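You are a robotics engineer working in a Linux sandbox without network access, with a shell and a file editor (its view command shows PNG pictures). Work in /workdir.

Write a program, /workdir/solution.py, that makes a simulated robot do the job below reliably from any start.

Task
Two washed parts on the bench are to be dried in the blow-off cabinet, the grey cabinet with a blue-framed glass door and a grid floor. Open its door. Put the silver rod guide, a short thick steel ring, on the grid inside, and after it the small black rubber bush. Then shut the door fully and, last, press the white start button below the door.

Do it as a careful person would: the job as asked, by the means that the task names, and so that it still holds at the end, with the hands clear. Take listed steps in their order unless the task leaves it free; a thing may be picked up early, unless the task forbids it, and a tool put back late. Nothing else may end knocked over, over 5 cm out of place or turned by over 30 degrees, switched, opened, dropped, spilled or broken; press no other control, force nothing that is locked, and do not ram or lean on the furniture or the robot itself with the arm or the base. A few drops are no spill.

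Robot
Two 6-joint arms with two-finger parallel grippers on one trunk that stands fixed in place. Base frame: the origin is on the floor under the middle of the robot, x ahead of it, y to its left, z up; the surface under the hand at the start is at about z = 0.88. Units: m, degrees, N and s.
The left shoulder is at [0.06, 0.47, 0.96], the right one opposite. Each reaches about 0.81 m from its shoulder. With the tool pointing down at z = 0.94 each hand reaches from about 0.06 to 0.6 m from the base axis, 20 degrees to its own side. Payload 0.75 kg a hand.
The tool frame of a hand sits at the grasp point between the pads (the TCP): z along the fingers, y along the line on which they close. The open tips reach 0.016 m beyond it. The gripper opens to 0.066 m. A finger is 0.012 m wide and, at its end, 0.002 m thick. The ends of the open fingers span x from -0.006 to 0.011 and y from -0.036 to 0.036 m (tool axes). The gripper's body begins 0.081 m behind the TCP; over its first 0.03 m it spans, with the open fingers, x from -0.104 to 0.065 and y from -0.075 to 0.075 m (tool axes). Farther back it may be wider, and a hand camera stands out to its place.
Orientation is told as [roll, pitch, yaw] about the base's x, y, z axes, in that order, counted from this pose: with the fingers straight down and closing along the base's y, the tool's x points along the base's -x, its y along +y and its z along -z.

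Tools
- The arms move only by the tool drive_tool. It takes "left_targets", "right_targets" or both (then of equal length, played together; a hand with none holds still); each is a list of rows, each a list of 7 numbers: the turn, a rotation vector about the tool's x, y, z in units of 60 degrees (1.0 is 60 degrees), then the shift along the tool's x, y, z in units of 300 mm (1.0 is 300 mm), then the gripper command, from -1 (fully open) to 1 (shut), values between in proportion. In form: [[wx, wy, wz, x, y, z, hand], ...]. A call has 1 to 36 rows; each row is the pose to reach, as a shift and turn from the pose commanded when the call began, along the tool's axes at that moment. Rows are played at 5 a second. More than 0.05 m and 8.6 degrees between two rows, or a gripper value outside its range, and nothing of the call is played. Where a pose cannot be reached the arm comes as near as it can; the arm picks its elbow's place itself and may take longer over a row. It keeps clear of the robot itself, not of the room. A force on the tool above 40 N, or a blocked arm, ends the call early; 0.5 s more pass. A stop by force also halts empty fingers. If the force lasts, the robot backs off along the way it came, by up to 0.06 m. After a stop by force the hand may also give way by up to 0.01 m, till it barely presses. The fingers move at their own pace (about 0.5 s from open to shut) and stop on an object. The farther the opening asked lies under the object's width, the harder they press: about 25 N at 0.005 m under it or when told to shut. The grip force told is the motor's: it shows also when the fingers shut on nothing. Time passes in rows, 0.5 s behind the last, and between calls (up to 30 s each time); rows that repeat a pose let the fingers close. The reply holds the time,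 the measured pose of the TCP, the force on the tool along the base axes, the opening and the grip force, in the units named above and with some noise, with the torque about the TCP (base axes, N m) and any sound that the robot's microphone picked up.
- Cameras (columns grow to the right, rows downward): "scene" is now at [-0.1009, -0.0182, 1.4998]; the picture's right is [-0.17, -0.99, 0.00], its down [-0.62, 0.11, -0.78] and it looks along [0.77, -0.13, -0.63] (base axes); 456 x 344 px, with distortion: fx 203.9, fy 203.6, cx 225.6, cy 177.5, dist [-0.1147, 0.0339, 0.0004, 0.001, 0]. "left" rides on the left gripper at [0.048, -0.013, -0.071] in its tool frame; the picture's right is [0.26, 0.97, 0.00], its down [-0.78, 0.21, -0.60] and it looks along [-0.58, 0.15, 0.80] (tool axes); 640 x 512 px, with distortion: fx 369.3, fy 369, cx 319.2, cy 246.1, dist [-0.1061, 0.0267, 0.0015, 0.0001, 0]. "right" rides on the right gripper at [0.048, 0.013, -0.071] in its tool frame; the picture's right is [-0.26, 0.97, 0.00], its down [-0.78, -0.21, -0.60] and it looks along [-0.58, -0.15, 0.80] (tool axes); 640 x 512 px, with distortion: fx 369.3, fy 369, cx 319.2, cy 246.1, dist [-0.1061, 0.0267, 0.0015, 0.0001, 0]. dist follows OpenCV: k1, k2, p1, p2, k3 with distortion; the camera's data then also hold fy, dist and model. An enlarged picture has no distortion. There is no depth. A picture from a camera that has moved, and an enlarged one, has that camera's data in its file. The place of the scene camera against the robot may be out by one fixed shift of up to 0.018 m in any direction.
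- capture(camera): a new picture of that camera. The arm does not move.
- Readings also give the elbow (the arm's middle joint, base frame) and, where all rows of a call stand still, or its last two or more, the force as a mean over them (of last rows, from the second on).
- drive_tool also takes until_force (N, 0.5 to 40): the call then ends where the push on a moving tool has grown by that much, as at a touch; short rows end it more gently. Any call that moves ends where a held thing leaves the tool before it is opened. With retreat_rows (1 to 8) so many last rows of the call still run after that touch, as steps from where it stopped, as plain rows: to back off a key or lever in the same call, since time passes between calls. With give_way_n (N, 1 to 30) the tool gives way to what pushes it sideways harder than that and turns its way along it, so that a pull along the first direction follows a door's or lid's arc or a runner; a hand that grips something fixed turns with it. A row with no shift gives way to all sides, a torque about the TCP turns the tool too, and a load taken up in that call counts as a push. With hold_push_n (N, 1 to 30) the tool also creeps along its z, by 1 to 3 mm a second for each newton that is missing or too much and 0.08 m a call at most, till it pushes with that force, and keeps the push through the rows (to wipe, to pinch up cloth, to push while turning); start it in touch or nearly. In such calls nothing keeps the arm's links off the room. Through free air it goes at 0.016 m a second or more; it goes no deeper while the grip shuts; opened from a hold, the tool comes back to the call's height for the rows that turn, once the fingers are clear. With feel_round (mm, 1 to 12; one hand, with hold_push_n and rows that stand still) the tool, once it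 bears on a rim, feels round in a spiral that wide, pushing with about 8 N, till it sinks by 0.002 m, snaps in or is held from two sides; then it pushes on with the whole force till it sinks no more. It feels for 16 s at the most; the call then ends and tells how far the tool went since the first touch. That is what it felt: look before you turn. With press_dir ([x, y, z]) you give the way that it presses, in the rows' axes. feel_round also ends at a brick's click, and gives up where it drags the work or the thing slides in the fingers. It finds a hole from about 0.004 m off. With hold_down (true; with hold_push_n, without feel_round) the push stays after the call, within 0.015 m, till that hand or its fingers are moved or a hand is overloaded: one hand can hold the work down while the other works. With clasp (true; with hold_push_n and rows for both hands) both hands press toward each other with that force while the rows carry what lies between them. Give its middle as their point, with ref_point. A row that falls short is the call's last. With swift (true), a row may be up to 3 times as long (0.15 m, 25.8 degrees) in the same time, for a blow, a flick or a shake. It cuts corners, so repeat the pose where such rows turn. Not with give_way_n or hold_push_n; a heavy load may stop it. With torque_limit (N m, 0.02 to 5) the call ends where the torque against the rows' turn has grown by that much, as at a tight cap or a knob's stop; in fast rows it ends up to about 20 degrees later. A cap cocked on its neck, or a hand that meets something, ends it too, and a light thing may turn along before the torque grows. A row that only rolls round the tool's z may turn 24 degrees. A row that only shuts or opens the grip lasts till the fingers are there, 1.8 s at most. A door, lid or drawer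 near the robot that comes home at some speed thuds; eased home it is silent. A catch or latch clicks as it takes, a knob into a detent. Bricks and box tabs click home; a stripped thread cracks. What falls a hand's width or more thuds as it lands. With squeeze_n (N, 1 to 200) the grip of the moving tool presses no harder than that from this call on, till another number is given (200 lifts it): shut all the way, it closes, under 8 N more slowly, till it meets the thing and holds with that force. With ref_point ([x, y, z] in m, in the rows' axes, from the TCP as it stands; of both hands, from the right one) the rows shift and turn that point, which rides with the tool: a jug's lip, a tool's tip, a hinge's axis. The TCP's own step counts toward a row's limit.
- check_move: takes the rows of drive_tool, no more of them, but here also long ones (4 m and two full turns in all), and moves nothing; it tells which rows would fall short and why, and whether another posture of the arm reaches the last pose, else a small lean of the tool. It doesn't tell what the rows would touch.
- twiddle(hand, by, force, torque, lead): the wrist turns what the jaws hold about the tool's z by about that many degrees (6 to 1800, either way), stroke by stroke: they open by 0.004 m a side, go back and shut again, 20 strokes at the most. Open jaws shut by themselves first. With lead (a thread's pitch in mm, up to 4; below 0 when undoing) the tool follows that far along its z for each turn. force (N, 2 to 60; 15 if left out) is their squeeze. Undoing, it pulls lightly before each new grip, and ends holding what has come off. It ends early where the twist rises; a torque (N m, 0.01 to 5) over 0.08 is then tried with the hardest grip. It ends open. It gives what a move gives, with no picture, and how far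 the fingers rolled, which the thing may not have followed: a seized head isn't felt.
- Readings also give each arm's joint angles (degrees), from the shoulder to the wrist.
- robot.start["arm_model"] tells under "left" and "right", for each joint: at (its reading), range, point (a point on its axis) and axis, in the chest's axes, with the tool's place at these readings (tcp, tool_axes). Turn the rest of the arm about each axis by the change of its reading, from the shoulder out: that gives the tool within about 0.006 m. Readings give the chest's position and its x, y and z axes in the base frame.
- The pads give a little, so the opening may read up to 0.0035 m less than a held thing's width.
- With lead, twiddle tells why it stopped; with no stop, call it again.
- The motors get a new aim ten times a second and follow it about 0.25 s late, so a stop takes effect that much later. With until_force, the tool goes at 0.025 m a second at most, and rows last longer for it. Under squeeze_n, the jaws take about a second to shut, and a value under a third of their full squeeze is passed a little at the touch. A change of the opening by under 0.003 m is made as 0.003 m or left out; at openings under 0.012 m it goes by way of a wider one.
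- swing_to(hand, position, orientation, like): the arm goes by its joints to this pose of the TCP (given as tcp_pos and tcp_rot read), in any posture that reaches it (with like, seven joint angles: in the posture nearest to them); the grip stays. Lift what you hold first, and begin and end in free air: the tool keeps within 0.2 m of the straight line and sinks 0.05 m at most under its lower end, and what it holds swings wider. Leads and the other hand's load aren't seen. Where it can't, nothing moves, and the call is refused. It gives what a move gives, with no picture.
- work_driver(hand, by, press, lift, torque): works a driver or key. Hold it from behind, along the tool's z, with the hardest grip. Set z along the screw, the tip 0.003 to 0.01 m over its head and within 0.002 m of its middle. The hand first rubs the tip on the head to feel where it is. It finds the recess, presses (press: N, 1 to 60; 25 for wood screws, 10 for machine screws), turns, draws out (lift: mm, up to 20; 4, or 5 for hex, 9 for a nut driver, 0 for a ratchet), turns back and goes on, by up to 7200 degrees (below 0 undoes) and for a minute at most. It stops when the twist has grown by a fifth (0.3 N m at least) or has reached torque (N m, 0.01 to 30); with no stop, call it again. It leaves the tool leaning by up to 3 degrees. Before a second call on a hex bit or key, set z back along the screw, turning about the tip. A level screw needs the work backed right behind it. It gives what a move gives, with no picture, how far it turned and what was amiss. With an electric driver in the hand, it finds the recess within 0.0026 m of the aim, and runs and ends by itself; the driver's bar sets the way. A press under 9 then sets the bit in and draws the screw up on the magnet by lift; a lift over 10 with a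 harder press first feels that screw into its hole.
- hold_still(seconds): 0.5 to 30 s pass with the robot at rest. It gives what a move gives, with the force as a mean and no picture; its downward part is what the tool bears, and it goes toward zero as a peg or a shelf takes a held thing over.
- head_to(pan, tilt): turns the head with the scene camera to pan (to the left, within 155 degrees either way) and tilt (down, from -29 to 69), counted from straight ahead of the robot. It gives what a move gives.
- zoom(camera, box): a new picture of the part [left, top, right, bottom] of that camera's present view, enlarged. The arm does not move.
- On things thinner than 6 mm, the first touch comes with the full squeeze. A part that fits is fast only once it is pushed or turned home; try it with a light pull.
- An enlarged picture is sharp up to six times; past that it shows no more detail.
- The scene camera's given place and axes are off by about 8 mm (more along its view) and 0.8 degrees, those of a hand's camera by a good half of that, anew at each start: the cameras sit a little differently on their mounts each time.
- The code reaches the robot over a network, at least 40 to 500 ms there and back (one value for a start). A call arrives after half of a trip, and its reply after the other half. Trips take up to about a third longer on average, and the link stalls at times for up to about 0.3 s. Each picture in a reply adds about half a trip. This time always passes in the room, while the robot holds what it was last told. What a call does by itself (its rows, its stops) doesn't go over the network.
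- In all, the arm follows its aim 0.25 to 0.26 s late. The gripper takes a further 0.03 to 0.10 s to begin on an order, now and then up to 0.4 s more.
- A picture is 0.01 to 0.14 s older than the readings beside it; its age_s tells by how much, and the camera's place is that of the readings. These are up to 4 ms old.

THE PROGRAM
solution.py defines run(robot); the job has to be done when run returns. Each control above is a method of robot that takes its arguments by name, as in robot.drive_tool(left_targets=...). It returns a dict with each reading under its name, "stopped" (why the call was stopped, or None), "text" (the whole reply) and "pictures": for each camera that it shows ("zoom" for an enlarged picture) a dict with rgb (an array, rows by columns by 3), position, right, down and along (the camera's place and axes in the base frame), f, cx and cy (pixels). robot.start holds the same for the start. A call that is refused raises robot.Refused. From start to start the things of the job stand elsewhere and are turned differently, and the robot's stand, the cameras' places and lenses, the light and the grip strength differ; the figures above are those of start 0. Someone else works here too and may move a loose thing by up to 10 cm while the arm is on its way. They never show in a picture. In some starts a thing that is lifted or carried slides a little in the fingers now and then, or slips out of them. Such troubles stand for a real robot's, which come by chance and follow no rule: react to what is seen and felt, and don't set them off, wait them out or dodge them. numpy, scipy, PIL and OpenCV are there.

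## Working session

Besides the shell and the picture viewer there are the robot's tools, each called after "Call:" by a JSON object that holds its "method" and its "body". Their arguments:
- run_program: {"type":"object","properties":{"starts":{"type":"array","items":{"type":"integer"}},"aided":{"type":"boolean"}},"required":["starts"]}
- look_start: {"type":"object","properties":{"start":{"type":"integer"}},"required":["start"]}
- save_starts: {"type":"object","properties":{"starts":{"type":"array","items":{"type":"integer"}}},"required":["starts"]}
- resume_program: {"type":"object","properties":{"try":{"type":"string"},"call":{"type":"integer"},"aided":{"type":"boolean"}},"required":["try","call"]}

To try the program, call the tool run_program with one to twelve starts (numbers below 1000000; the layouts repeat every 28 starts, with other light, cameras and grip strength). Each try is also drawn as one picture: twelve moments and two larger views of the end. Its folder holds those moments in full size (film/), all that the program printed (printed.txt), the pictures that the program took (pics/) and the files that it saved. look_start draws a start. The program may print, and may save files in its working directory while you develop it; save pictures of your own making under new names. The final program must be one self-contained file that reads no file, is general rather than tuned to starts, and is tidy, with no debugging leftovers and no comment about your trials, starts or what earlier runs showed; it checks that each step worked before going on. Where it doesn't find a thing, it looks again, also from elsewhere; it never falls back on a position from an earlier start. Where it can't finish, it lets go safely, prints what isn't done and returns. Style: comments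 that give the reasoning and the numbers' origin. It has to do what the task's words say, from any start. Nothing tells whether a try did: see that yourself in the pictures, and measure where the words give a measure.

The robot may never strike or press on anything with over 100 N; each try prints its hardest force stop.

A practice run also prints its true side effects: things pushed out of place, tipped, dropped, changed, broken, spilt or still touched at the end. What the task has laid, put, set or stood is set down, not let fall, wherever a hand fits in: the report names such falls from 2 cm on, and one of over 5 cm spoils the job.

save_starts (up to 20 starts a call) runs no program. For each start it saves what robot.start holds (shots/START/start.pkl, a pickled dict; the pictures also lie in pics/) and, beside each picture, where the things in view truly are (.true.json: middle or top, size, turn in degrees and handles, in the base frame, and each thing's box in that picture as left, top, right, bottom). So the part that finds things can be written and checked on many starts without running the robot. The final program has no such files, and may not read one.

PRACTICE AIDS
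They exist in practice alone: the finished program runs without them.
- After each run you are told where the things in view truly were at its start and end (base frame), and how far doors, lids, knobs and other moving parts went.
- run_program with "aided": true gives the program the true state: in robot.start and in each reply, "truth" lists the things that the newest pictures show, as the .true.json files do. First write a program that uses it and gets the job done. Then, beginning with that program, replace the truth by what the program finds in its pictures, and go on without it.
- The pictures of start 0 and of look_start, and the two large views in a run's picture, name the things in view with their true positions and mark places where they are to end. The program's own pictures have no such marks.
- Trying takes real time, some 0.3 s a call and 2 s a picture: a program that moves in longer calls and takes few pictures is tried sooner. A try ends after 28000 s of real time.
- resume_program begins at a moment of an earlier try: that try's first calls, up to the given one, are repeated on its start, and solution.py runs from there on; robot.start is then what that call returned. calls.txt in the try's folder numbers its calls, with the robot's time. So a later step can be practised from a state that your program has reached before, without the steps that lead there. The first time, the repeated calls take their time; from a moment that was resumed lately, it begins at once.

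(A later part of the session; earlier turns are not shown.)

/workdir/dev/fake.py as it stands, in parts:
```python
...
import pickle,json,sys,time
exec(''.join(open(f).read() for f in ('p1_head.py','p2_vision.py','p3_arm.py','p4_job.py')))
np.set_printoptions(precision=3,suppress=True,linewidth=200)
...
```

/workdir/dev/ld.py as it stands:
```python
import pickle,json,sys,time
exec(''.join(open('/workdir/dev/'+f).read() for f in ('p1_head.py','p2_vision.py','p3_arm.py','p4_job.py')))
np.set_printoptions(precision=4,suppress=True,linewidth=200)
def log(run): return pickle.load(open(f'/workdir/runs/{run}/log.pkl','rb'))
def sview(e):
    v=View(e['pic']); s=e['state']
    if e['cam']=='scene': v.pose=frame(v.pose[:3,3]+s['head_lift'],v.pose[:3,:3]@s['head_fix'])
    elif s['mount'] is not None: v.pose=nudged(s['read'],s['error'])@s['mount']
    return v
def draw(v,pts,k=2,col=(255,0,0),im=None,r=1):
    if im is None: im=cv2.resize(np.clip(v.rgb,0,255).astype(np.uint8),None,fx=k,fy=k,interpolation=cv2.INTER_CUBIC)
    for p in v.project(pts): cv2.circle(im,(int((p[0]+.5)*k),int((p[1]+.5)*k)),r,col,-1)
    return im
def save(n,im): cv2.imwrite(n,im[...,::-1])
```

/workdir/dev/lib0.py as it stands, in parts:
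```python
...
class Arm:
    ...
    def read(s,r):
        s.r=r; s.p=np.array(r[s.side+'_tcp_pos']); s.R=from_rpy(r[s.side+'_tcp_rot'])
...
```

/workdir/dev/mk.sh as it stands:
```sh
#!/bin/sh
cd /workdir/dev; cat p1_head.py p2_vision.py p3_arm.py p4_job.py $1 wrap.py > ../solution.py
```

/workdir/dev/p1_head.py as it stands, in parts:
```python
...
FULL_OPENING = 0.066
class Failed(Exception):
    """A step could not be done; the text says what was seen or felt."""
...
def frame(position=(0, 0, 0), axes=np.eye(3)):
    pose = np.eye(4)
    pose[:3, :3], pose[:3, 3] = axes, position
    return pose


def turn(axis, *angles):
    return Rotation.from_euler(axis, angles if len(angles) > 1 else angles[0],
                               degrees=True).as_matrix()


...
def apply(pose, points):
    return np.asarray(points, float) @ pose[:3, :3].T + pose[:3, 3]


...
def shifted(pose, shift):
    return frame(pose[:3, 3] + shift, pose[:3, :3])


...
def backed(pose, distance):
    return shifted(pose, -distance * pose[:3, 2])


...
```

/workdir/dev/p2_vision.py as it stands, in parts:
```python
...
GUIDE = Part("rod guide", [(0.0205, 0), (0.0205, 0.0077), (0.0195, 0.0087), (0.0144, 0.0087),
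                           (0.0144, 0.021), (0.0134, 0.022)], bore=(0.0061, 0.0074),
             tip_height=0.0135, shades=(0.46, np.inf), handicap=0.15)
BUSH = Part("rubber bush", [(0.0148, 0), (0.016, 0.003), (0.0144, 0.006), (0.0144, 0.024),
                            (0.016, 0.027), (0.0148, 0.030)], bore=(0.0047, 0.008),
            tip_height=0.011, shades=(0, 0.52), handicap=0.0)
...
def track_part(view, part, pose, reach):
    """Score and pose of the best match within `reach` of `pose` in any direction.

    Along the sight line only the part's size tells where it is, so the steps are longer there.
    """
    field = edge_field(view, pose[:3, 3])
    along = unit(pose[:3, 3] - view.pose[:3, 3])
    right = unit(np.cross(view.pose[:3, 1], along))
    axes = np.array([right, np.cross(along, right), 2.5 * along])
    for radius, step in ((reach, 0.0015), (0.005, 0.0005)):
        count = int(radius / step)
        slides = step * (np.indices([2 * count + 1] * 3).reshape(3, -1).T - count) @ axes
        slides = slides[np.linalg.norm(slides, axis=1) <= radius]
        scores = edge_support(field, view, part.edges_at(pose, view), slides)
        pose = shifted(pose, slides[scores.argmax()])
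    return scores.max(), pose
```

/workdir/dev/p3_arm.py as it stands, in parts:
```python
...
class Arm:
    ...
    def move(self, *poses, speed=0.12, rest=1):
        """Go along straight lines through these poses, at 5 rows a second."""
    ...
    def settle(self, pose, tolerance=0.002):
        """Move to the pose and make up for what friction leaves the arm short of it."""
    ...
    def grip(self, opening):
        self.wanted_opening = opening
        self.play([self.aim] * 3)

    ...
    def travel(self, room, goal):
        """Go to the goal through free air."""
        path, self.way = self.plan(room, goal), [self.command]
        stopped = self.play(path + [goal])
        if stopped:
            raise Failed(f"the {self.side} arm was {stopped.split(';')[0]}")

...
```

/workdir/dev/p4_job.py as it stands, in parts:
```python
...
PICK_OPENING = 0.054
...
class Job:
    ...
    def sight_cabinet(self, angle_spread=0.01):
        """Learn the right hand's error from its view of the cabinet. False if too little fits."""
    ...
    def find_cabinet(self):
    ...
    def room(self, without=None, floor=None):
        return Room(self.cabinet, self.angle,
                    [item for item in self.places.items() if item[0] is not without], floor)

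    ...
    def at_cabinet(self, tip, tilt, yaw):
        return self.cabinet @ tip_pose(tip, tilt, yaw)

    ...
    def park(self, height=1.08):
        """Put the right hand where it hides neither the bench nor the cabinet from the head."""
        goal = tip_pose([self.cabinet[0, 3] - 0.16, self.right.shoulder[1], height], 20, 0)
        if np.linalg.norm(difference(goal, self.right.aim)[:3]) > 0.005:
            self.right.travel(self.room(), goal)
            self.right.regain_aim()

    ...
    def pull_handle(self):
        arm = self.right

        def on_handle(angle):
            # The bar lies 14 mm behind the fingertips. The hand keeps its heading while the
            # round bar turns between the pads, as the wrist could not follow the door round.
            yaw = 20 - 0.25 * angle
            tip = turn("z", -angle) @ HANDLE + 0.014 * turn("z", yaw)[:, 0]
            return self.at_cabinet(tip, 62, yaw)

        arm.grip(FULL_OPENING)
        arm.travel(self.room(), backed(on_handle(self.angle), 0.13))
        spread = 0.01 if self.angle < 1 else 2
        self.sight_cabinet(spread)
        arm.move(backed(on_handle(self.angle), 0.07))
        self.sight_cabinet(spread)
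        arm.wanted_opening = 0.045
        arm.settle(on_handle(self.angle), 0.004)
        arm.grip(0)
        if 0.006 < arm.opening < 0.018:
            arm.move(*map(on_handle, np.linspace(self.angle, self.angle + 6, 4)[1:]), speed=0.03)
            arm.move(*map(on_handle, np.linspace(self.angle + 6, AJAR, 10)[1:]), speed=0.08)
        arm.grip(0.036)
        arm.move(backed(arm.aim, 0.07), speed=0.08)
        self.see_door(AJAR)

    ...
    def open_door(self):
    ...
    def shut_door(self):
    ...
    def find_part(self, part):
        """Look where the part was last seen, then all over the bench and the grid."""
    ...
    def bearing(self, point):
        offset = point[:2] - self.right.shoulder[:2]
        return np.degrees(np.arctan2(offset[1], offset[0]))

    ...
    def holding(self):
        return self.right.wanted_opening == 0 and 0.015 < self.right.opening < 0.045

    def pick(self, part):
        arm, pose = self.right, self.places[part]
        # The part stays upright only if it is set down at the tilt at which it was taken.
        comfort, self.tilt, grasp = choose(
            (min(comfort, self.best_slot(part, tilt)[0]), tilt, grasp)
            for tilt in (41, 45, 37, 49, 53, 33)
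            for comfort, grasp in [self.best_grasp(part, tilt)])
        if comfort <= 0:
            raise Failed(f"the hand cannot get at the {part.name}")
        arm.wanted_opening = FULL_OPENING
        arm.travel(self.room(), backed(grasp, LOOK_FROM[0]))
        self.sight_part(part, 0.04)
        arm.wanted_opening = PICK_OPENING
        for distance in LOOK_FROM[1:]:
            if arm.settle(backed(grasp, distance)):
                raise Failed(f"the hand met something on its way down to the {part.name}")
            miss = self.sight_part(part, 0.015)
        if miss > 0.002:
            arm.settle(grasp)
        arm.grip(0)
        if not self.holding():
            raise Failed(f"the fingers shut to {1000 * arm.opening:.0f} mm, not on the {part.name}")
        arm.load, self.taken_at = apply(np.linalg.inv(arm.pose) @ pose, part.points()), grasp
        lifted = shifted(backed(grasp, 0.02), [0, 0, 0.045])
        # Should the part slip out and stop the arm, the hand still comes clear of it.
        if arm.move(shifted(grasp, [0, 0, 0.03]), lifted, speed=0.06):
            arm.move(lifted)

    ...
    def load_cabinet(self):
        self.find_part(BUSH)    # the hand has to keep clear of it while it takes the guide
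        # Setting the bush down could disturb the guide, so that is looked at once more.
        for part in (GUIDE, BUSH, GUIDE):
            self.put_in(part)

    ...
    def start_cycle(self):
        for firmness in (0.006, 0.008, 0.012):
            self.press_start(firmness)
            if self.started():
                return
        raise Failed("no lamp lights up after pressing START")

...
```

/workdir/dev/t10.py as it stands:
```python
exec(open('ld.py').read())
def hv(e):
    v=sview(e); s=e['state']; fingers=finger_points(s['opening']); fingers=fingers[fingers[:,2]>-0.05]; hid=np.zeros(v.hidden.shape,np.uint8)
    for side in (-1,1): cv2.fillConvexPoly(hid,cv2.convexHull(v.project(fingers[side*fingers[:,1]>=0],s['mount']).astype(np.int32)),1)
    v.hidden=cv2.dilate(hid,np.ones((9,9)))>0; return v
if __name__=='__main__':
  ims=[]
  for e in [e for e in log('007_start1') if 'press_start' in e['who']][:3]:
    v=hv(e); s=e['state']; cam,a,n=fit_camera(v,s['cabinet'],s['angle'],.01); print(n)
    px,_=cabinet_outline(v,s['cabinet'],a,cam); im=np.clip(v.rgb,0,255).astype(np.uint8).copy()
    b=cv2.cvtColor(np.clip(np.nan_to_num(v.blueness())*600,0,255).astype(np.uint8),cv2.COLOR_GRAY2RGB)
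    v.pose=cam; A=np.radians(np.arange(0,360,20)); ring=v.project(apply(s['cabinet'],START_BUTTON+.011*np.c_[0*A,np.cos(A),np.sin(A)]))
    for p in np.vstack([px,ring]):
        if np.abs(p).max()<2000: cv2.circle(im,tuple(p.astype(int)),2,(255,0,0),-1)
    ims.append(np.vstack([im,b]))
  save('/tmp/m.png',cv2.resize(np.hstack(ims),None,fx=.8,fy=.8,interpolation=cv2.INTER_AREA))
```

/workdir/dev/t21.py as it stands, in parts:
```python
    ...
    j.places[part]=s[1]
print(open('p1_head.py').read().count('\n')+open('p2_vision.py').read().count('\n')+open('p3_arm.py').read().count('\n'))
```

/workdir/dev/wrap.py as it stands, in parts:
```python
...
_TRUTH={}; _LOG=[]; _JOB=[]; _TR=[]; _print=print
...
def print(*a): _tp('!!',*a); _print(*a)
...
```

View /tmp/m.png

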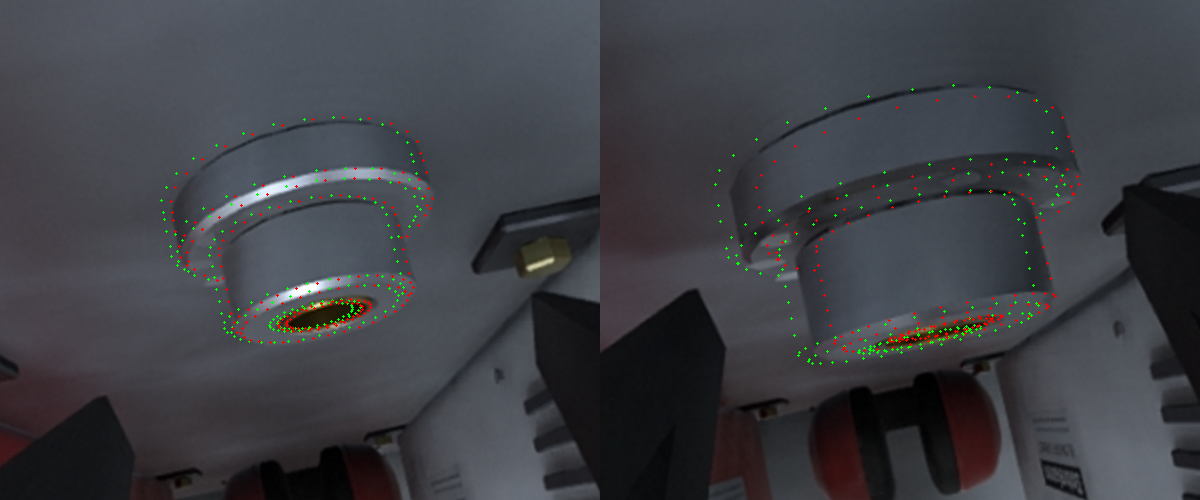

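```bash
cd /workdir/dev && python3 - <<'EOF'
s=open('p2_vision.py').read()
s=s.replace("for radius, step in ((reach, 0.0015), (0.005, 0.0005)):","for radius, step in ((reach, reach / 25), (0.004, 0.0004)):")
open('p2_vision.py','w').write(s)
EOF
cat > t33.py <<'EOF'
exec(open('t10.py').read().split("if __name__")[0])
t=time.time(); n=0
for run,seq in pickle.load(open('/tmp/looks.pkl','rb')):
    row=[]
    for e in seq:
        s=e['state']; part=GUIDE if e['nm']=='rod guide' else BUSH; K=s['places'][e['nm']]
        sc,p=track_part(hv(e),part,K,0.04 if s['opening']>.06 else .015); n+=1
        row.append(f"{sc:.2f} {((p[:3,3]-K[:3,3])*1000).round().astype(int)}")
    print(run[4:],seq[0]['nm'][-5:],' | '.join(row))
print((time.time()-t)/n)
EOF
python3 t33.py
```

```text
start1 guide 0.71 [-4  3 -1] | 0.12 [-5 -5  2]
start1 guide 0.74 [-6  3  0] | 0.66 [1 0 0] | 0.57 [0 0 0]
start1  bush 0.66 [-6 -5 10] | 0.63 [0 1 1] | 0.57 [-1  2  1]
start3 guide 0.69 [ 9 -1 -7] | 0.64 [ 0  0 -2] | 0.63 [ 1  0 -1]
start3  bush 0.65 [-10   3  -3] | 0.57 [ 0 -1  0] | 0.67 [ 1 -1  1]
start6  bush 0.70 [  0   3 -10]
start6 guide 0.48 [-18 -17 -20] | 0.07 [-10   7  -7]
start6 guide 0.65 [19 12 11] | 0.68 [ 0 -7 -1] | 0.59 [-3 -3  0]
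start6  bush 0.72 [-1  1  5] | 0.72 [0 0 0] | 0.64 [-1  1  0]
start7  bush 0.11 [ 12 -36 -21] | 0.70 [-1 -3 -1] | 0.63 [-1 -1 -1]
start7  bush 0.72 [ 6 -3  3] | 0.72 [-3  0  1] | 0.68 [-2  0  0]
start32 guide 0.69 [-8 -2  0] | 0.67 [0 0 0] | 0.61 [0 0 0]
start32  bush 0.59 [-1 -1  0] | 0.55 [0 0 1] | 0.58 [0 0 1]
start33 guide 0.71 [-1  4  7] | 0.71 [ 1  1 -1] | 0.63 [ 1  0 -1]
start33  bush 0.68 [ 9 -4  4] | 0.67 [-1  0  0] | 0.62 [0 1 0]
start38 guide 0.66 [-6 -6  0] | 0.65 [ 2  0 -1] | 0.59 [0 1 0]
start38  bush 0.60 [ 0 -9 -4] | 0.59 [1 0 1] | 0.59 [0 0 1]
start41 guide 0.61 [-2  1 -1] | 0.60 [ 0  1 -1] | 0.49 [ 0  0 -1]
start41  bush 0.63 [2 4 6] | 0.60 [ 0 -1 -1] | 0.64 [ 1 -1 -1]
start44 guide 0.68 [-2  6 -7] | 0.63 [-1  3 -2] | 0.52 [ 0  0 -1]
start44 guide 0.66 [-6  5  2] | 0.59 [ 0 -1  0] | 0.56 [-3 -1  1]
start44  bush 0.68 [-3  6 -7] | 0.60 [ 0 -1 -1] | 0.62 [ 0 -1  0]
start51 guide 0.72 [-20   0  -9]
start51 guide 0.72 [-20  -1  -9] | 0.67 [0 1 0] | 0.51 [-1  1 -1]
start51 guide 0.72 [13  1 -3] | 0.67 [ 0  2 -1] | 0.56 [-1  1  0]
start51 guide 0.20 [  8 -23 -12]
start41 guide 0.61 [-4  2  0] | 0.60 [-1  0  0] | 0.49 [ 0 -1  0]
start41  bush 0.60 [5 5 5] | 0.53 [ 2 -1 -3] | 0.57 [-1  0 -1]
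start51 guide 0.71 [-6  7 -4] | 0.67 [0 2 0] | 0.49 [0 2 0]
start51 guide 0.73 [-8 -7  2] | 0.67 [ 1  1 -1] | 0.52 [ 0  1 -1]
start51  bush 0.62 [4 2 3] | 0.61 [ 3  0 -1] | 0.59 [ 0 -1  0]
start55 guide 0.66 [-1 -2  1] | 0.65 [2 1 0] | 0.62 [0 0 0]
start55 guide 0.65 [-1 -1  1] | 0.62 [0 1 0] | 0.61 [1 0 0]
start55  bush 0.63 [5 1 3] | 0.61 [ 1  0 -1] | 0.57 [1 0 1]
start58 guide 0.70 [ 4  3 -7] | 0.67 [ 3 -1 -4] | 0.66 [-1  1  0]
start58  bush 0.58 [-2  0 -9] | 0.58 [ 1 -2  0] | 0.59 [ 1 -1  1]
start59 guide 0.70 [-6 -4 -8] | 0.71 [-2  1  0] | 0.65 [0 0 0]
start59  bush 0.71 [-8 -1 -3] | 0.66 [-1 -1  0] | 0.62 [ 1 -2  0]
start72 guide 0.12 [  5  27 -21]
start72 guide 0.65 [-3  0 -9] | 0.56 [ 2  1 -3] | 0.52 [ 1 -2  0]
start72  bush 0.70 [-1 -4 -2] | 0.67 [-2  1 -1] | 0.60 [ 0  0 -1]
0.4727792718769175
```

```bash
cd /workdir/dev && python3 - <<'EOF'
s=open('p4_job.py').read()
old=s[s.index("        arm.grip(FULL_OPENING)\n        arm.travel(self.room(), backed(on_handle"):s.index("        if 0.006 < arm.opening < 0.018:")]
new='''        if self.angle < 8:
            # Close to the handle the camera sees only a corner of the door, which tells the range
            # badly. From farther back and lower down it sees the panel too.
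            arm.wanted_opening = FULL_OPENING
            for tip in ([-0.17, -0.33, 1.07], [-0.15, -0.38, 1.13]):
                arm.travel(self.room(), self.at_cabinet(tip, 53, 21))
                if self.sight_cabinet():
                    break
            else:
                raise Failed("the hand's camera cannot make out the cabinet")
        arm.wanted_opening = 0.045
        arm.travel(self.room(), backed(on_handle(self.angle), 0.07))
        if not arm.settle(on_handle(self.angle), 0.004):
            arm.grip(0)
'''
s=s.replace(old,new)
s=s.replace('''        if not self.holding():
            raise Failed(f"the fingers shut to {1000 * arm.opening:.0f} mm, not on the {part.name}")
''','''        if not self.holding():
            arm.grip(PICK_OPENING)      # shut fingers would drag the part along as they leave
            raise Failed(f"the fingers did not shut on the {part.name}")
''')
open('p4_job.py','w').write(s)
EOF
cat > e6.py <<'EOF'
def run(robot):
    # practice only: lay the bush on its side, then do the job
    job = Job(robot); job.find_cabinet(); job.open_door()
    job.find_part(BUSH); job.find_part(GUIDE); arm=job.right
    part,y=BUSH,-0.28
    job.pick(part); job.places.pop(part)
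    p=job.at_cabinet([-0.08,y,0.95],50,job.bearing(apply(job.cabinet,[-0.08,y,0.9])))
    arm.travel(job.room(),p)
    q=p@frame(axes=turn('z',-115))
    arm.move(p@frame(axes=turn('z',-60)),q,shifted(q,[0,0,-0.025]))
    arm.grip(0.06); arm.load=np.zeros((0,3)); arm.move(shifted(q,[0,0,0.03]),shifted(p@frame(axes=turn('z',-60)),[0,0,0.03]),shifted(p,[0,0,0.03]))
    job.park(); job.places.clear()
    job.load_cabinet(); print(_TRUTH['test bush']); job.shut_door(); job.start_cycle()
EOF
python3 fake.py 0 1 3 6 7 17; ./mk.sh e6.py
```

```text
start 0 [0.475 0.058] 0.9
   move<pull_handle:710 ease 17 clear 1 rows 35 [117. 100.   7. -63. 109.  92.]
   travel<push_open:788 ease 3 clear 0.041 rows 52 [143. 136.  22. -58. 105.  73.]
   move<push_open:710 ease 22 clear 1 rows 38 [ 40. 124.  10.  44.  54. -51.]
   travel<park:788 ease 30 clear 0.04 rows 39 [85. 97.  0. -8. 30. 10.]
   travel<swing_back:788 ease 17 clear 0.039 rows 61 [-26.  98.  19.   0. 109.   0.]
   move<swing_back:710 ease 14 clear 1 rows 56 [-73.  37.   2.  36.  45. -45.]
   travel<press_home:788 ease 10 clear 0.029 rows 32 [  0. 119.  39.   0. 109.   0.]
   move<press_home:710 ease 32 clear 1 rows 77 [ 28.  94.  12. -48.  32.  48.]
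start 1 [0.475 0.158] 0.7
   move<pull_handle:710 ease 24 clear 1 rows 35 [109.  82.   7. -63. 102.  89.]
   travel<push_open:788 ease 20 clear 0.038 rows 31 [ 27. 127.   6.  53.  61. -64.]
   move<push_open:710 ease 28 clear 1 rows 38 [84. 91. -0. -4. 28.  5.]
   travel<park:788 ease 32 clear 0.027 rows 46 [86. 79.  1. -9. 32. 10.]
   travel<swing_back:788 ease 17 clear 0.047 rows 54 [-27.  98.  19.   0. 109.  -0.]
   move<swing_back:710 ease 12 clear 1 rows 56 [-65.  79. -21.  -7.  12.   8.]
   move<press_home:710 ease 37 clear 1 rows 62 [ 44.  83.  12. -62.  44.  61.]
start 3 [0.425 0.208] 1.0
   travel<pull_handle:788 ease 15 clear 0.017 rows 36 [ -0. 107.  21.  -0. 111.  -0.]
   move<pull_handle:710 ease 19 clear 1 rows 35 [114.  69.  10. -64. 107.  87.]
   move<push_open:710 ease 14 clear 1 rows 38 [ 95.  50.  14. -14.  43.  15.]
   travel<park:788 ease 25 clear 0.04 rows 55 [ 11. 122.  12.   0.  82.  -0.]
   travel<swing_back:788 ease 17 clear 0.047 rows 52 [-52.  98.  18.  -0. 109.   0.]
   move<swing_back:710 ease 11 clear 1 rows 56 [-70.  93. -22.   4.  11.  -4.]
   move<press_home:710 ease 36 clear 1 rows 62 [ 56.  82.  12. -69.  55.  68.]
start 6 [0.425 0.108] 0.8
   move<pull_handle:710 ease 14 clear 1 rows 35 [121.  87.   6. -62. 112.  95.]
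   grip<push_open:727 ease 14 clear 1 rows 3 [121.  87.   6. -62. 112.  95.]
   travel<push_open:788 ease 16 clear 0.036 rows 40 [  2. 129.   8.  60.  83. -77.]
   move<push_open:710 ease 22 clear 1 rows 38 [ 49. 124.  10.  37.  48. -42.]
   travel<park:788 ease 25 clear 0.035 rows 48 [ -0. 121.  12.   0.  82.  -0.]
   travel<swing_back:788 ease 17 clear 0.047 rows 57 [-44.  98.  18.   0. 109.  -0.]
   move<swing_back:710 ease 12 clear 1 rows 57 [-74.  80. -21.  -5.  12.   5.]
   travel<press_home:788 ease 10 clear 0.027 rows 30 [  0. 119.  39.   0. 109.   0.]
   move<press_home:710 ease 34 clear 1 rows 72 [ 94. 104.  13. -80.  92.  77.]
start 7 [0.475 0.108] 0.8
   move<pull_handle:710 ease 22 clear 1 rows 35 [113.  91.   6. -63. 104.  91.]
   travel<push_open:788 ease 14 clear 0.04 rows 36 [119. 128.  17. -50.  83.  64.]
   move<push_open:710 ease 28 clear 1 rows 38 [87. 91. -0. -8. 28.  9.]
   travel<park:788 ease 30 clear 0.039 rows 44 [86. 88. -0. -9. 30. 10.]
   travel<swing_back:788 ease 17 clear 0.033 rows 59 [  0.  98.  18.  -0. 109.   0.]
   move<swing_back:710 ease 14 clear 1 rows 57 [-67.  74. -20. -13.  14.  14.]
   move<press_home:710 ease 38 clear 1 rows 72 [ 37.  89.  11. -57.  38.  57.]
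start 17 [0.425 0.158] 0.8
   travel<pull_handle:788 ease 15 clear 0.001 rows 29 [  0. 107.  21.   0. 111.   0.]
   move<pull_handle:710 ease 17 clear 1 rows 35 [117.  78.   7. -63. 109.  91.]
   travel<push_open:788 ease 7 clear 0.04 rows 29 [ 45. 136.  12.  39.  52. -44.]
   move<push_open:710 ease 27 clear 1 rows 38 [ 96.  62.   6. -17.  36.  19.]
   travel<park:788 ease 18 clear 0.032 rows 53 [  0. 126.  16.  -0.  86.  -0.]
   travel<swing_back:788 ease 17 clear 0.047 rows 54 [-35.  98.  19.  -0. 109.   0.]
   move<swing_back:710 ease 11 clear 1 rows 56 [-72.  87. -22.  -5.  11.   5.]
   move<press_home:710 ease 42 clear 1 rows 62 [ 50.  89.  11. -66.  50.  66.]
```

Call:
{"method": "run_program", "body": {"starts": [28,30,34], "aided": true}}

```text
start 28: the program ran to its end; ended at 292 s after 179 calls; force stops 0; side effects: none; picture: runs/012_start28/film.png
truly, at the start (base frame, m): blow-off cabinet door middle [0.483, -0.152, 1.162], turned to 0.0 degrees (shut 0.0, open 110.0); wet rod guide middle [0.377, -0.511, 0.891], turned -43.0 degrees; blow-off cabinet grid top [0.635, -0.15, 1.012], turned -90.0 degrees; test bush middle [0.355, -0.26, 0.895], turned 140.0 degrees; blow-off cabinet start button middle [0.468, -0.105, 0.915], slid to -0.0 (shut 0.0, open 0.004); salt test coupon middle [0.445, 0.34, 0.921], turned -90.0 degrees; salt spray chamber start button middle [0.37, 0.385, 0.83], slid to -0.0 (shut 0.0, open 0.004); venting drill guard door middle [0.484, -0.748, 1.264], turned to 0.0 degrees (shut 0.0, open 110.0); salt spray chamber stop button middle [0.37, 0.295, 0.83], slid to -0.0 (shut 0.0, open 0.004); blow-off cabinet stop button middle [0.468, -0.195, 0.915], slid to -0.0 (shut 0.0, open 0.004)
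truly, at the end (base frame, m): blow-off cabinet door middle [0.483, -0.152, 1.162], turned to -0.0 degrees (shut 0.0, open 110.0); wet rod guide middle [0.577, -0.132, 1.023], turned 27.0 degrees; blow-off cabinet grid top [0.635, -0.15, 1.012], turned -90.0 degrees; test bush middle [0.574, -0.211, 1.027], turned -163.0 degrees; blow-off cabinet start button middle [0.468, -0.105, 0.915], slid to -0.0 (shut 0.0, open 0.004); salt test coupon middle [0.445, 0.34, 0.921], turned -90.0 degrees; venting drill start button middle [0.468, -0.705, 0.915], slid to -0.0 (shut 0.0, open 0.004); salt spray chamber start button middle [0.37, 0.385, 0.83], slid to -0.0 (shut 0.0, open 0.004); venting drill guard door middle [0.484, -0.748, 1.264], turned to 0.0 degrees (shut 0.0, open 110.0); blow-off cabinet stop button middle [0.468, -0.195, 0.915], slid to -0.0 (shut 0.0, open 0.004); salt spray chamber stop button middle [0.37, 0.295, 0.83], slid to -0.0 (shut 0.0, open 0.004); venting drill stop button middle [0.468, -0.795, 0.915], slid to -0.0 (shut 0.0, open 0.004); air bench nuts drawer middle [0.526, -0.595, 0.747], slid to 0.0 (shut 0.0, open 0.352)
truly, parts that move: blow-off cabinet door turns from 0 (shut) to 110 (open) degrees: 0 at the start, 0 to 92.6 on the way, -0 at the end; blow-off cabinet start button slides from 0 (shut) to 4 (open) mm: -0 at the start, -0 to 4 on the way, -0 at the end; salt spray chamber start button slides from 0 (shut) to 4 (open) mm: -0 at the start, -0 to -0 on the way, -0 at the end; venting drill guard door turns from 0 (shut) to 110 (open) degrees: 0 at the start, 0 to 0 on the way, 0 at the end; salt spray chamber stop button slides from 0 (shut) to 4 (open) mm: -0 at the start, -0 to -0 on the way, -0 at the end; blow-off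 cabinet stop button slides from 0 (shut) to 4 (open) mm: -0 at the start, -0 to -0 on the way, -0 at the end; air bench hex keys drawer slides from 0 (shut) to 352 (open) mm: 0 at the start, 0 to 0 on the way, 0 at the end; air bench nuts drawer slides from 0 (shut) to 352 (open) mm: 0 at the start, 0 to 0 on the way, 0 at the end
{'name': 'test bush', 'centre': [0.574, -0.211, 1.027], 'size': [0.032, 0.032, 0.03], 'yaw': -163.0, 'tilt': 90, 'foot_top_z': [1.008, 1.047]}

start 30: the program ran to its end; ended at 292 s after 156 calls; force stops 0; side effects: none; picture: runs/012_start30/film.png
truly, at the start (base frame, m): blow-off cabinet door middle [0.483, -0.052, 1.162], turned to 0.0 degrees (shut 0.0, open 110.0); wet rod guide middle [0.424, -0.469, 0.891], turned 40.0 degrees; blow-off cabinet grid top [0.635, -0.05, 1.012], turned -90.0 degrees; test bush middle [0.383, -0.118, 0.895], turned 161.0 degrees; venting drill guard door middle [0.484, -0.648, 1.264], turned to 0.0 degrees (shut 0.0, open 110.0); salt test coupon middle [0.445, 0.44, 0.921], turned -90.0 degrees; venting drill start button middle [0.468, -0.605, 0.915], slid to -0.0 (shut 0.0, open 0.004); salt spray chamber start button middle [0.37, 0.485, 0.83], slid to -0.0 (shut 0.0, open 0.004); salt spray chamber stop button middle [0.37, 0.395, 0.83], slid to -0.0 (shut 0.0, open 0.004); venting drill stop button middle [0.468, -0.695, 0.915], slid to -0.0 (shut 0.0, open 0.004); venting drill drill middle [0.645, -0.672, 1.08], turned to -0.0 degrees (shut 0.0, open 360.0)
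truly, at the end (base frame, m): blow-off cabinet door middle [0.483, -0.052, 1.162], turned to -0.0 degrees (shut 0.0, open 110.0); wet rod guide middle [0.556, -0.057, 1.023], turned 99.0 degrees; blow-off cabinet grid top [0.635, -0.05, 1.012], turned -90.0 degrees; test bush middle [0.556, -0.123, 1.027], turned -51.0 degrees; blow-off cabinet start button middle [0.468, -0.005, 0.915], slid to -0.0 (shut 0.0, open 0.004); salt test coupon middle [0.445, 0.44, 0.921], turned -90.0 degrees; venting drill start button middle [0.468, -0.605, 0.915], slid to -0.0 (shut 0.0, open 0.004); venting drill guard door middle [0.484, -0.648, 1.264], turned to 0.0 degrees (shut 0.0, open 110.0); salt spray chamber start button middle [0.37, 0.485, 0.83], slid to -0.0 (shut 0.0, open 0.004); salt spray chamber stop button middle [0.37, 0.395, 0.83], slid to -0.0 (shut 0.0, open 0.004); venting drill stop button middle [0.468, -0.695, 0.915], slid to -0.0 (shut 0.0, open 0.004); blow-off cabinet stop button middle [0.468, -0.095, 0.915], slid to -0.0 (shut 0.0, open 0.004); air bench nuts drawer middle [0.526, -0.495, 0.747], slid to 0.0 (shut 0.0, open 0.352)
truly, parts that move: blow-off cabinet door turns from 0 (shut) to 110 (open) degrees: 0 at the start, 0 to 93.9 on the way, -0 at the end; venting drill guard door turns from 0 (shut) to 110 (open) degrees: 0 at the start, 0 to 0 on the way, 0 at the end; venting drill start button slides from 0 (shut) to 4 (open) mm: -0 at the start, -0 to -0 on the way, -0 at the end; salt spray chamber start button slides from 0 (shut) to 4 (open) mm: -0 at the start, -0 to -0 on the way, -0 at the end; salt spray chamber stop button slides from 0 (shut) to 4 (open) mm: -0 at the start, -0 to -0 on the way, -0 at the end; venting drill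 stop button slides from 0 (shut) to 4 (open) mm: -0 at the start, -0 to -0 on the way, -0 at the end; venting drill drill turns from 0 (shut) to 360 (open) degrees: -0 at the start, -0 to -0 on the way, -0 at the end; blow-off cabinet start button slides from 0 (shut) to 4 (open) mm: -0 at the start, -0 to 4 on the way, -0 at the end
{'name': 'test bush', 'centre': [0.556, -0.123, 1.027], 'size': [0.032, 0.032, 0.03], 'yaw': -51.0, 'tilt': 0, 'foot_top_z': [1.012, 1.042]}

start 34: the program crashed; ended at 129 s after 69 calls; force stops 0; side effects: bush cold on the floor; bush cold was dropped, not set down; picture: runs/012_start34/film.png
truly, at the start (base frame, m): blow-off cabinet door middle [0.433, -0.102, 1.162], turned to 0.0 degrees (shut 0.0, open 110.0); wet rod guide middle [0.323, -0.377, 0.891], turned -138.0 degrees; blow-off cabinet grid top [0.585, -0.1, 1.012], turned -90.0 degrees; test bush middle [0.293, -0.309, 0.895], turned -166.0 degrees; blow-off cabinet start button middle [0.418, -0.055, 0.915], slid to -0.0 (shut 0.0, open 0.004); salt test coupon middle [0.395, 0.39, 0.921], turned -90.0 degrees; salt spray chamber start button middle [0.32, 0.435, 0.83], slid to -0.0 (shut 0.0, open 0.004); venting drill guard door middle [0.434, -0.698, 1.264], turned to 0.0 degrees (shut 0.0, open 110.0); salt spray chamber stop button middle [0.32, 0.345, 0.83], slid to -0.0 (shut 0.0, open 0.004); venting drill start button middle [0.418, -0.655, 0.915], slid to -0.0 (shut 0.0, open 0.004); blow-off cabinet stop button middle [0.418, -0.145, 0.915], slid to -0.0 (shut 0.0, open 0.004); venting drill stop button middle [0.418, -0.745, 0.915], slid to -0.0 (shut 0.0, open 0.004)
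truly, at the end (base frame, m): blow-off cabinet door middle [0.215, 0.111, 1.162], turned to 93.2 degrees (shut 0.0, open 110.0); wet rod guide middle [0.323, -0.377, 0.891], turned -138.0 degrees; blow-off cabinet grid top [0.585, -0.1, 1.012], turned -90.0 degrees; blow-off cabinet start button middle [0.418, -0.055, 0.915], slid to -0.0 (shut 0.0, open 0.004); salt test coupon middle [0.395, 0.39, 0.921], turned -90.0 degrees; venting drill guard door middle [0.434, -0.698, 1.264], turned to 0.0 degrees (shut 0.0, open 110.0); salt spray chamber start button middle [0.32, 0.435, 0.83], slid to -0.0 (shut 0.0, open 0.004); salt spray chamber stop button middle [0.32, 0.345, 0.83], slid to -0.0 (shut 0.0, open 0.004); venting drill start button middle [0.418, -0.655, 0.915], slid to -0.0 (shut 0.0, open 0.004)
truly, parts that move: blow-off cabinet door turns from 0 (shut) to 110 (open) degrees: 0 at the start, 0 to 93.2 on the way, 93.2 at the end; blow-off cabinet start button slides from 0 (shut) to 4 (open) mm: -0 at the start, -0 to -0 on the way, -0 at the end; salt spray chamber start button slides from 0 (shut) to 4 (open) mm: -0 at the start, -0 to -0 on the way, -0 at the end; venting drill guard door turns from 0 (shut) to 110 (open) degrees: 0 at the start, 0 to 0 on the way, 0 at the end; salt spray chamber stop button slides from 0 (shut) to 4 (open) mm: -0 at the start, -0 to -0 on the way, -0 at the end; venting drill start button slides from 0 (shut) to 4 (open) mm: -0 at the start, -0 to -0 on the way, -0 at the end; blow-off cabinet stop button slides from 0 (shut) to 4 (open) mm: -0 at the start, -0 to -0 on the way, -0 at the end; venting drill stop button slides from 0 (shut) to 4 (open) mm: -0 at the start, -0 to -0 on the way, -0 at the end
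Traceback (most recent call last):
  File "solution.py", line 1397, in run
    try: _main(_Spy(robot))
         ~~~~~^^^^^^^^^^^^^
  File "solution.py", line 1337, in run
    job.load_cabinet(); print(_TRUTH['test bush']); job.shut_door(); job.start_cycle()
    ~~~~~~~~~~~~~~~~^^
  File "solution.py", line 1234, in load_cabinet
    self.find_part(BUSH)    # the hand has to keep clear of it while it takes the guide
    ~~~~~~~~~~~~~~^^^^^^
  File "solution.py", line 1087, in find_part
    raise Failed(f"the {part.name} is not in sight")
<run_path>.Failed: the rubber bush is not in sight
```

```bash
cd /workdir/runs && grep -n "^   >\|^!!\|STOP\|grip<pick\|grip<let_go" 012_start28/trace.txt | cut -c1-170; echo; grep -n "^   >\|^!!\|STOP\|grip<pick" 012_start30/trace.txt | cut -c1-150 | sed -n 10,34p; sed -n 3,18p 012_start30/trace.txt | cut -c1-200
```

```text
1:   > fit_cabinet [0.4955 0.0485] yaw -0.26 true [0.475, 0.058, 1.004] share 0.90
2:   > fit_mount [-0.4 -2.  -2.9] [-0.   0.1  0.4] share 0.96
5:   > fit_camera [13.5 -1.9  2.7] [ 0.6 -2.   0.9] angle -0.0 n 170/195
14:   > fit_door 42.28 share 0.93 true 42.3
23:   > fit_door 92.79 share 0.80 true 92.6
24:   > search_part none score 0.00
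25:   > search_part rubber bush rel [-0.1254 -0.3188  0.895 ] up 1.00 off [-5.4 -0.8  0. ] tilt 0 score 0.76
26:   > search_part rod guide rel [-0.1042 -0.5722  0.891 ] up 1.00 off [-6.2 -3.2  0. ] tilt 0 score 0.71
28:   > track_part rubber bush rel [-0.1206 -0.3194  0.8965] up 1.00 off [-0.6 -1.4  1.5] tilt 0 score 0.74
31:   > track_part rubber bush rel [-0.1243 -0.3192  0.8957] up 1.00 off [-4.3 -1.2  0.7] tilt 0 score 0.72
34:   > track_part rubber bush rel [-0.1243 -0.3183  0.8951] up 1.00 off [-4.3 -0.3  0.1] tilt 0 score 0.63
35:#40 72.0 grip<pick r3 p[ 0.358 -0.269  0.904] lag [-1 -4  1] 0.3 F[-6 -8  2] o27.7 g32 J[ 44  -6 140 -59  22  81]  
42:   > search_part none score 0.00
43:   > search_part rubber bush rel [-0.1422 -0.2453  0.895 ] up 1.00 off [-6.2 -1.3  0. ] tilt 90 score 0.37
44:   > search_part none score 0.00
45:   > search_part none score 0.00
46:   > search_part none score 0.00
47:   > search_part rubber bush rel [ 0.0336 -0.2464  1.027 ] up 1.00 off [169.6  -2.4 132. ] tilt 90 score 0.04
48:   > search_part none score 0.00
49:   > search_part rubber bush rel [-0.1407 -0.2453  0.896 ] up 0.00 off [-4.7 -1.3  1. ] tilt 90 score 0.60
50:   > search_part rod guide rel [-0.1042 -0.5722  0.891 ] up 1.00 off [-6.2 -3.2  0. ] tilt 0 score 0.73
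52:   > track_part rod guide rel [-0.1109 -0.5654  0.8899] up 1.00 off [-12.9   3.6  -1.1] tilt 0 score 0.75
55:   > track_part rod guide rel [-0.1033 -0.5743  0.8917] up 1.00 off [-5.3 -5.3  0.7] tilt 0 score 0.71
58:   > track_part rod guide rel [-0.1031 -0.5735  0.8911] up 1.00 off [-5.1 -4.5  0.1] tilt 0 score 0.63
59:#69 114.3 grip<pick r3 p[ 0.374 -0.516  0.907] lag [-2  0  1] 0.3 F[-9 -1  3] o28.1 g31 J[ 10 -10 144 -60  36  97]  
62:   > fit_camera [16.3 -4.4  3.5] [ 0.5 -1.2  0.3] angle 92.8 n 91/121
69:#79 131.7 grip<let_go<place r3 p[ 0.576 -0.139  1.037] lag [1 1 3] 0.6 F[-4 -3 -2] o46.1 g0 J[33 26 67 -2 47  3]  
73:   > search_part rod guide rel [ 0.0985 -0.1885  1.023 ] up 1.00 off [-3.5  1.5  0. ] tilt 0 score 0.64
74:   > search_part rubber bush rel [-0.1422 -0.2453  0.895 ] up 1.00 off [-6.2 -1.3  0. ] tilt 90 score 0.40
75:   > search_part none score 0.00
76:   > search_part rubber bush rel [-0.1407 -0.2453  0.895 ] up 1.00 off [-4.7 -1.3  0. ] tilt 90 score 0.36
77:   > search_part none score 0.00
78:   > search_part none score 0.00
79:   > search_part none score 0.00
80:   > search_part rubber bush rel [ 0.0276 -0.2464  1.027 ] up 1.00 off [163.6  -2.4 132. ] tilt 90 score 0.04
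81:   > search_part rubber bush rel [-0.1422 -0.2453  0.896 ] up 0.00 off [-6.2 -1.3  1. ] tilt 90 score 0.58
83:   > track_part rubber bush rel [-0.1402 -0.2407  0.9055] up 0.00 off [-4.2  3.3 10.5] tilt 90 score 0.49
86:   > track_part rubber bush rel [-0.1392 -0.2416  0.892 ] up 0.00 off [-3.2  2.4 -3. ] tilt 90 score 0.51
89:   > track_part rubber bush rel [-0.1412 -0.246   0.8958] up 0.00 off [-5.2 -2.   0.8] tilt 90 score 0.53
90:#107 165.6 grip<pick r3 p[ 0.341 -0.187  0.905] lag [ 0 -2  0] 0.5 F[-8 -6  2] o26.8 g31 J[ 36   1 132  58  24 -81]  
93:   > fit_camera [17.1 -4.7  3.8] [ 0.7 -0.8  0.5] angle 92.8 n 105/132
102:#119 184.8 grip<let_go<place r3 p[ 0.572 -0.218  1.03 ] lag [-1  0  2] 0.6 F[-8 -5 -5] o44.8 g0 J[ 30  18  81 -15  43  22]  
106:   > search_part rubber bush rel [ 0.085  -0.2716  1.027 ] up 1.00 off [-14.   -2.6   0. ] tilt 90 score 0.19
107:   > search_part none score 0.00
108:   > search_part none score 0.00
109:   > search_part none score 0.00
110:   > search_part none score 0.00
111:   > search_part rubber bush rel [ 0.0839 -0.2707  1.027 ] up 1.00 off [-15.1  -1.7   0. ] tilt 90 score 0.18
112:   > search_part rubber bush rel [ 0.0846 -0.2597  1.027 ] up 1.00 off [-14.4   9.3   0. ] tilt 90 score 0.15
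113:   > search_part rubber bush rel [ 0.0955 -0.27    1.028 ] up 0.00 off [-3.5 -1.   1. ] tilt 90 score 0.53
114:   > search_part rod guide rel [ 0.0985 -0.1885  1.023 ] up 1.00 off [-3.5  1.5  0. ] tilt 0 score 0.64
115:!! {'name': 'test bush', 'centre': [0.574, -0.211, 1.027], 'size': [0.032, 0.032, 0.03], 'yaw': -163.0, 'tilt': 90, 'foot_top_z': [1.008, 1.047]}
123:   > fit_door 22.01 share 0.91 true 21.7
137:   > fit_door 0.08 share 0.91 true -0.0
139:   > fit_camera [ 9.7  2.5 -0.6] [ 0.8 -0.5  1.5] angle 0.1 n 118/145
142:   > fit_camera [10.   2.  -2.3] [ 0.7 -1.   1.4] angle 0.1 n 91/123
153:   > started True

30:   > track_part rubber bush rel [-0.1013 -0.2748  0.8951] up 1.00 off [-9.3  1.2  0.1] tilt 0 score 0.69
33:   > track_part rubber bush rel [-0.1004 -0.2745  0.8945] up 1.00 off [-8.4  1.5 -0.5] tilt 0 score 0.62
34:#39 75.8 grip<pick r3 p[ 0.371 -0.11   0.91 ] lag [ 0 -2  0] 0.4 F[-4 -3  4] o27.6 g33 J[ 56  11 118 -55  20  75]  
41:   > search_part none score 0.00
42:   > search_part rubber bush rel [-0.055  -0.2765  0.895 ] up 1.00 off [-8.   0.5  0. ] tilt 0 score 0.65
43:   > search_part rod guide rel [-0.0623 -0.6245  0.891 ] up 1.00 off [-11.3   2.5   0. ] tilt 0 score 0.62
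45:   > track_part rod guide rel [-0.052  -0.6298  0.8974] up 1.00 off [-1.  -2.8  6.4] tilt 0 score 0.71
49:   > track_part rod guide rel [-0.0595 -0.6241  0.886 ] up 1.00 off [-8.5  2.9 -5. ] tilt 0 score 0.72
54:   > track_part rod guide rel [-0.0637 -0.6232  0.8892] up 1.00 off [-12.7   3.8  -1.8] tilt 0 score 0.70
59:#67 122.3 grip<pick r3 p[ 0.421 -0.459  0.915] lag [ 3  1 14] 0.4 F[-1 -3  3] o27.6 g33 J[ 12  -8 140 -59  21  84]  
62:   > fit_camera [  8.  -31.5  -5.3] [-2.3  1.5  0.6] angle 94.1 n 75/95
72:   > search_part rod guide rel [ 0.0775 -0.2155  1.023 ] up 1.00 off [-3.5 -0.5  0. ] tilt 0 score 0.59
73:   > search_part rubber bush rel [-0.055  -0.2765  0.895 ] up 1.00 off [-8.   0.5  0. ] tilt 0 score 0.63
75:   > track_part rubber bush rel [-0.0563 -0.2743  0.8868] up 1.00 off [-9.3  2.7 -8.2] tilt 0 score 0.57
78:   > track_part rubber bush rel [-0.0529 -0.2784  0.8947] up 1.00 off [-5.9 -1.4 -0.3] tilt 0 score 0.59
81:   > track_part rubber bush rel [-0.0557 -0.2783  0.8971] up 1.00 off [-8.7 -1.3  2.1] tilt 0 score 0.52
85:#95 170.6 grip<pick r3 p[ 0.407 -0.115  0.901] lag [-1 -3 -7] 2.4 F[-1  2 -3] o28.6 g33 J[ 55  16 119 -98  25 119]  
88:   > fit_camera [ 12.5 -34.9  -6.3] [-2.1 -0.1  0.1] angle 94.1 n 77/82
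103:   > search_part rubber bush rel [ 0.076 -0.282  1.027] up 1.00 off [-5. -1.  0.] tilt 0 score 0.50
104:   > search_part rod guide rel [ 0.0775 -0.2155  1.023 ] up 1.00 off [-3.5 -0.5  0. ] tilt 0 score 0.60
105:!! {'name': 'test bush', 'centre': [0.556, -0.123, 1.027], 'size': [0.032, 0.032, 0.03], 'yaw': -51.0, 'tilt': 0, 'foot_top_z': [1.012, 1.042]}
113:   > fit_door 15.19 share 0.94 true 15.2
126:   > fit_door 0.08 share 0.94 true -0.0
128:   > fit_camera [ 10.5 -31.1  -3.1] [-3.   0.  -1.8] angle 0.1 n 125/150
131:   > fit_camera [ 12.  -32.9  -3.5] [-2.7 -0.8 -1.3] angle 0.1 n 86/113
#3 4.0 move r4 p[ 0.245 -0.47   1.158] lag [4 0 0] 0.3 F[9 2 8] o66.0 g0 J[  0 -29  98   0 112   0]  
#4 8.1 travel<pull_handle r17 p[ 0.296 -0.201  1.083] lag [ 0 -3  2] 0.6 F[1 0 6] o66.0 g0 J[ 68 -23 124 -50  50  71]  
   > fit_camera [  8.7 -32.4  -4.8] [-2.8  0.3 -0.8] angle -0.0 n 201/234
#6 10.9 travel<pull_handle r7 p[ 0.372 -0.245  1.196] lag [  0   4 -13] 2.1 F[ 0  3 -6] o45.1 g0 J[ 47 -26 109 -34  44  41]  
#7 13.0 move<settle<pull_handle r7 p[ 0.427 -0.228  1.173] lag [-4  0 -3] 0.7 F[-8 -5 -5] o45.1 g0 J[ 41 -17 107 -33  33  40]  
#8 14.1 move<settle<pull_handle r2 p[ 0.43  -0.227  1.177] lag [-4  1 -3] 0.5 F[-9 -6 -7] o45.1 g0 J[ 41 -17 106 -32  33  39]  
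#9 15.6 grip<pull_handle r3 p[ 0.432 -0.23   1.177] lag [-2 -2 -3] 0.8 F[-9 -7 -1] o9.4 g34 J[ 40 -17 106 -32  33  38]  
#10 18.2 move<pull_handle r10 p[ 0.395 -0.224  1.176] lag [ 5 -2  0] 0.9 F[10  2  6] o9.1 g33 J[ 48 -21 110 -43  39  52]  
#11 22.7 move<pull_handle r19 p[ 0.178 -0.102  1.173] lag [ 2 -2 -3] 0.9 F[  5 -11  -1] o8.4 g34 J[100  -4  94 -63  89  92]  
#12 24.2 grip<pull_handle r3 p[ 0.176 -0.102  1.174] lag [ 0 -1 -3] 0.9 F[  4 -12  -6] o36.2 g0 J[100  -4  94 -63  89  92]  
#13 26.1 move<pull_handle r6 p[ 0.114 -0.111  1.206] lag [-1  0 -3] 0.9 F[  6 -11  -8] o36.2 g0 J[110  -2  85 -64 101  90]  
   > fit_door 41.37 share 0.87 true 41.8
#16 29.2 grip<push_open r3 p[ 0.114 -0.111  1.207] lag [-1  0 -2] 0.8 F[ 2 -4  0] o0.0 g24 J[110  -2  85 -64 101  90]  
#17 31.7 travel<push_open r9 p[ 0.111 -0.199  1.173] lag [-4  3 -3] 1.3 F[-6  7  8] o0.0 g24 J[111 -39 119 -50  72  65]  
#18 37.3 travel<push_open r24 p[ 0.251 -0.178  1.171] lag [-3 -2 -3] 0.6 F[-6 -7 -7] o0.0 g24 J[ 36 -31 119  54  51 -64]  
#19 43.4 move<push_open r27 p[0.081 0.12  1.166] lag [ 1  0 -8] 1.2 F[  0 -16  -8] o0.0 g24 J[ 90  10  78 -12  28  12]  
```

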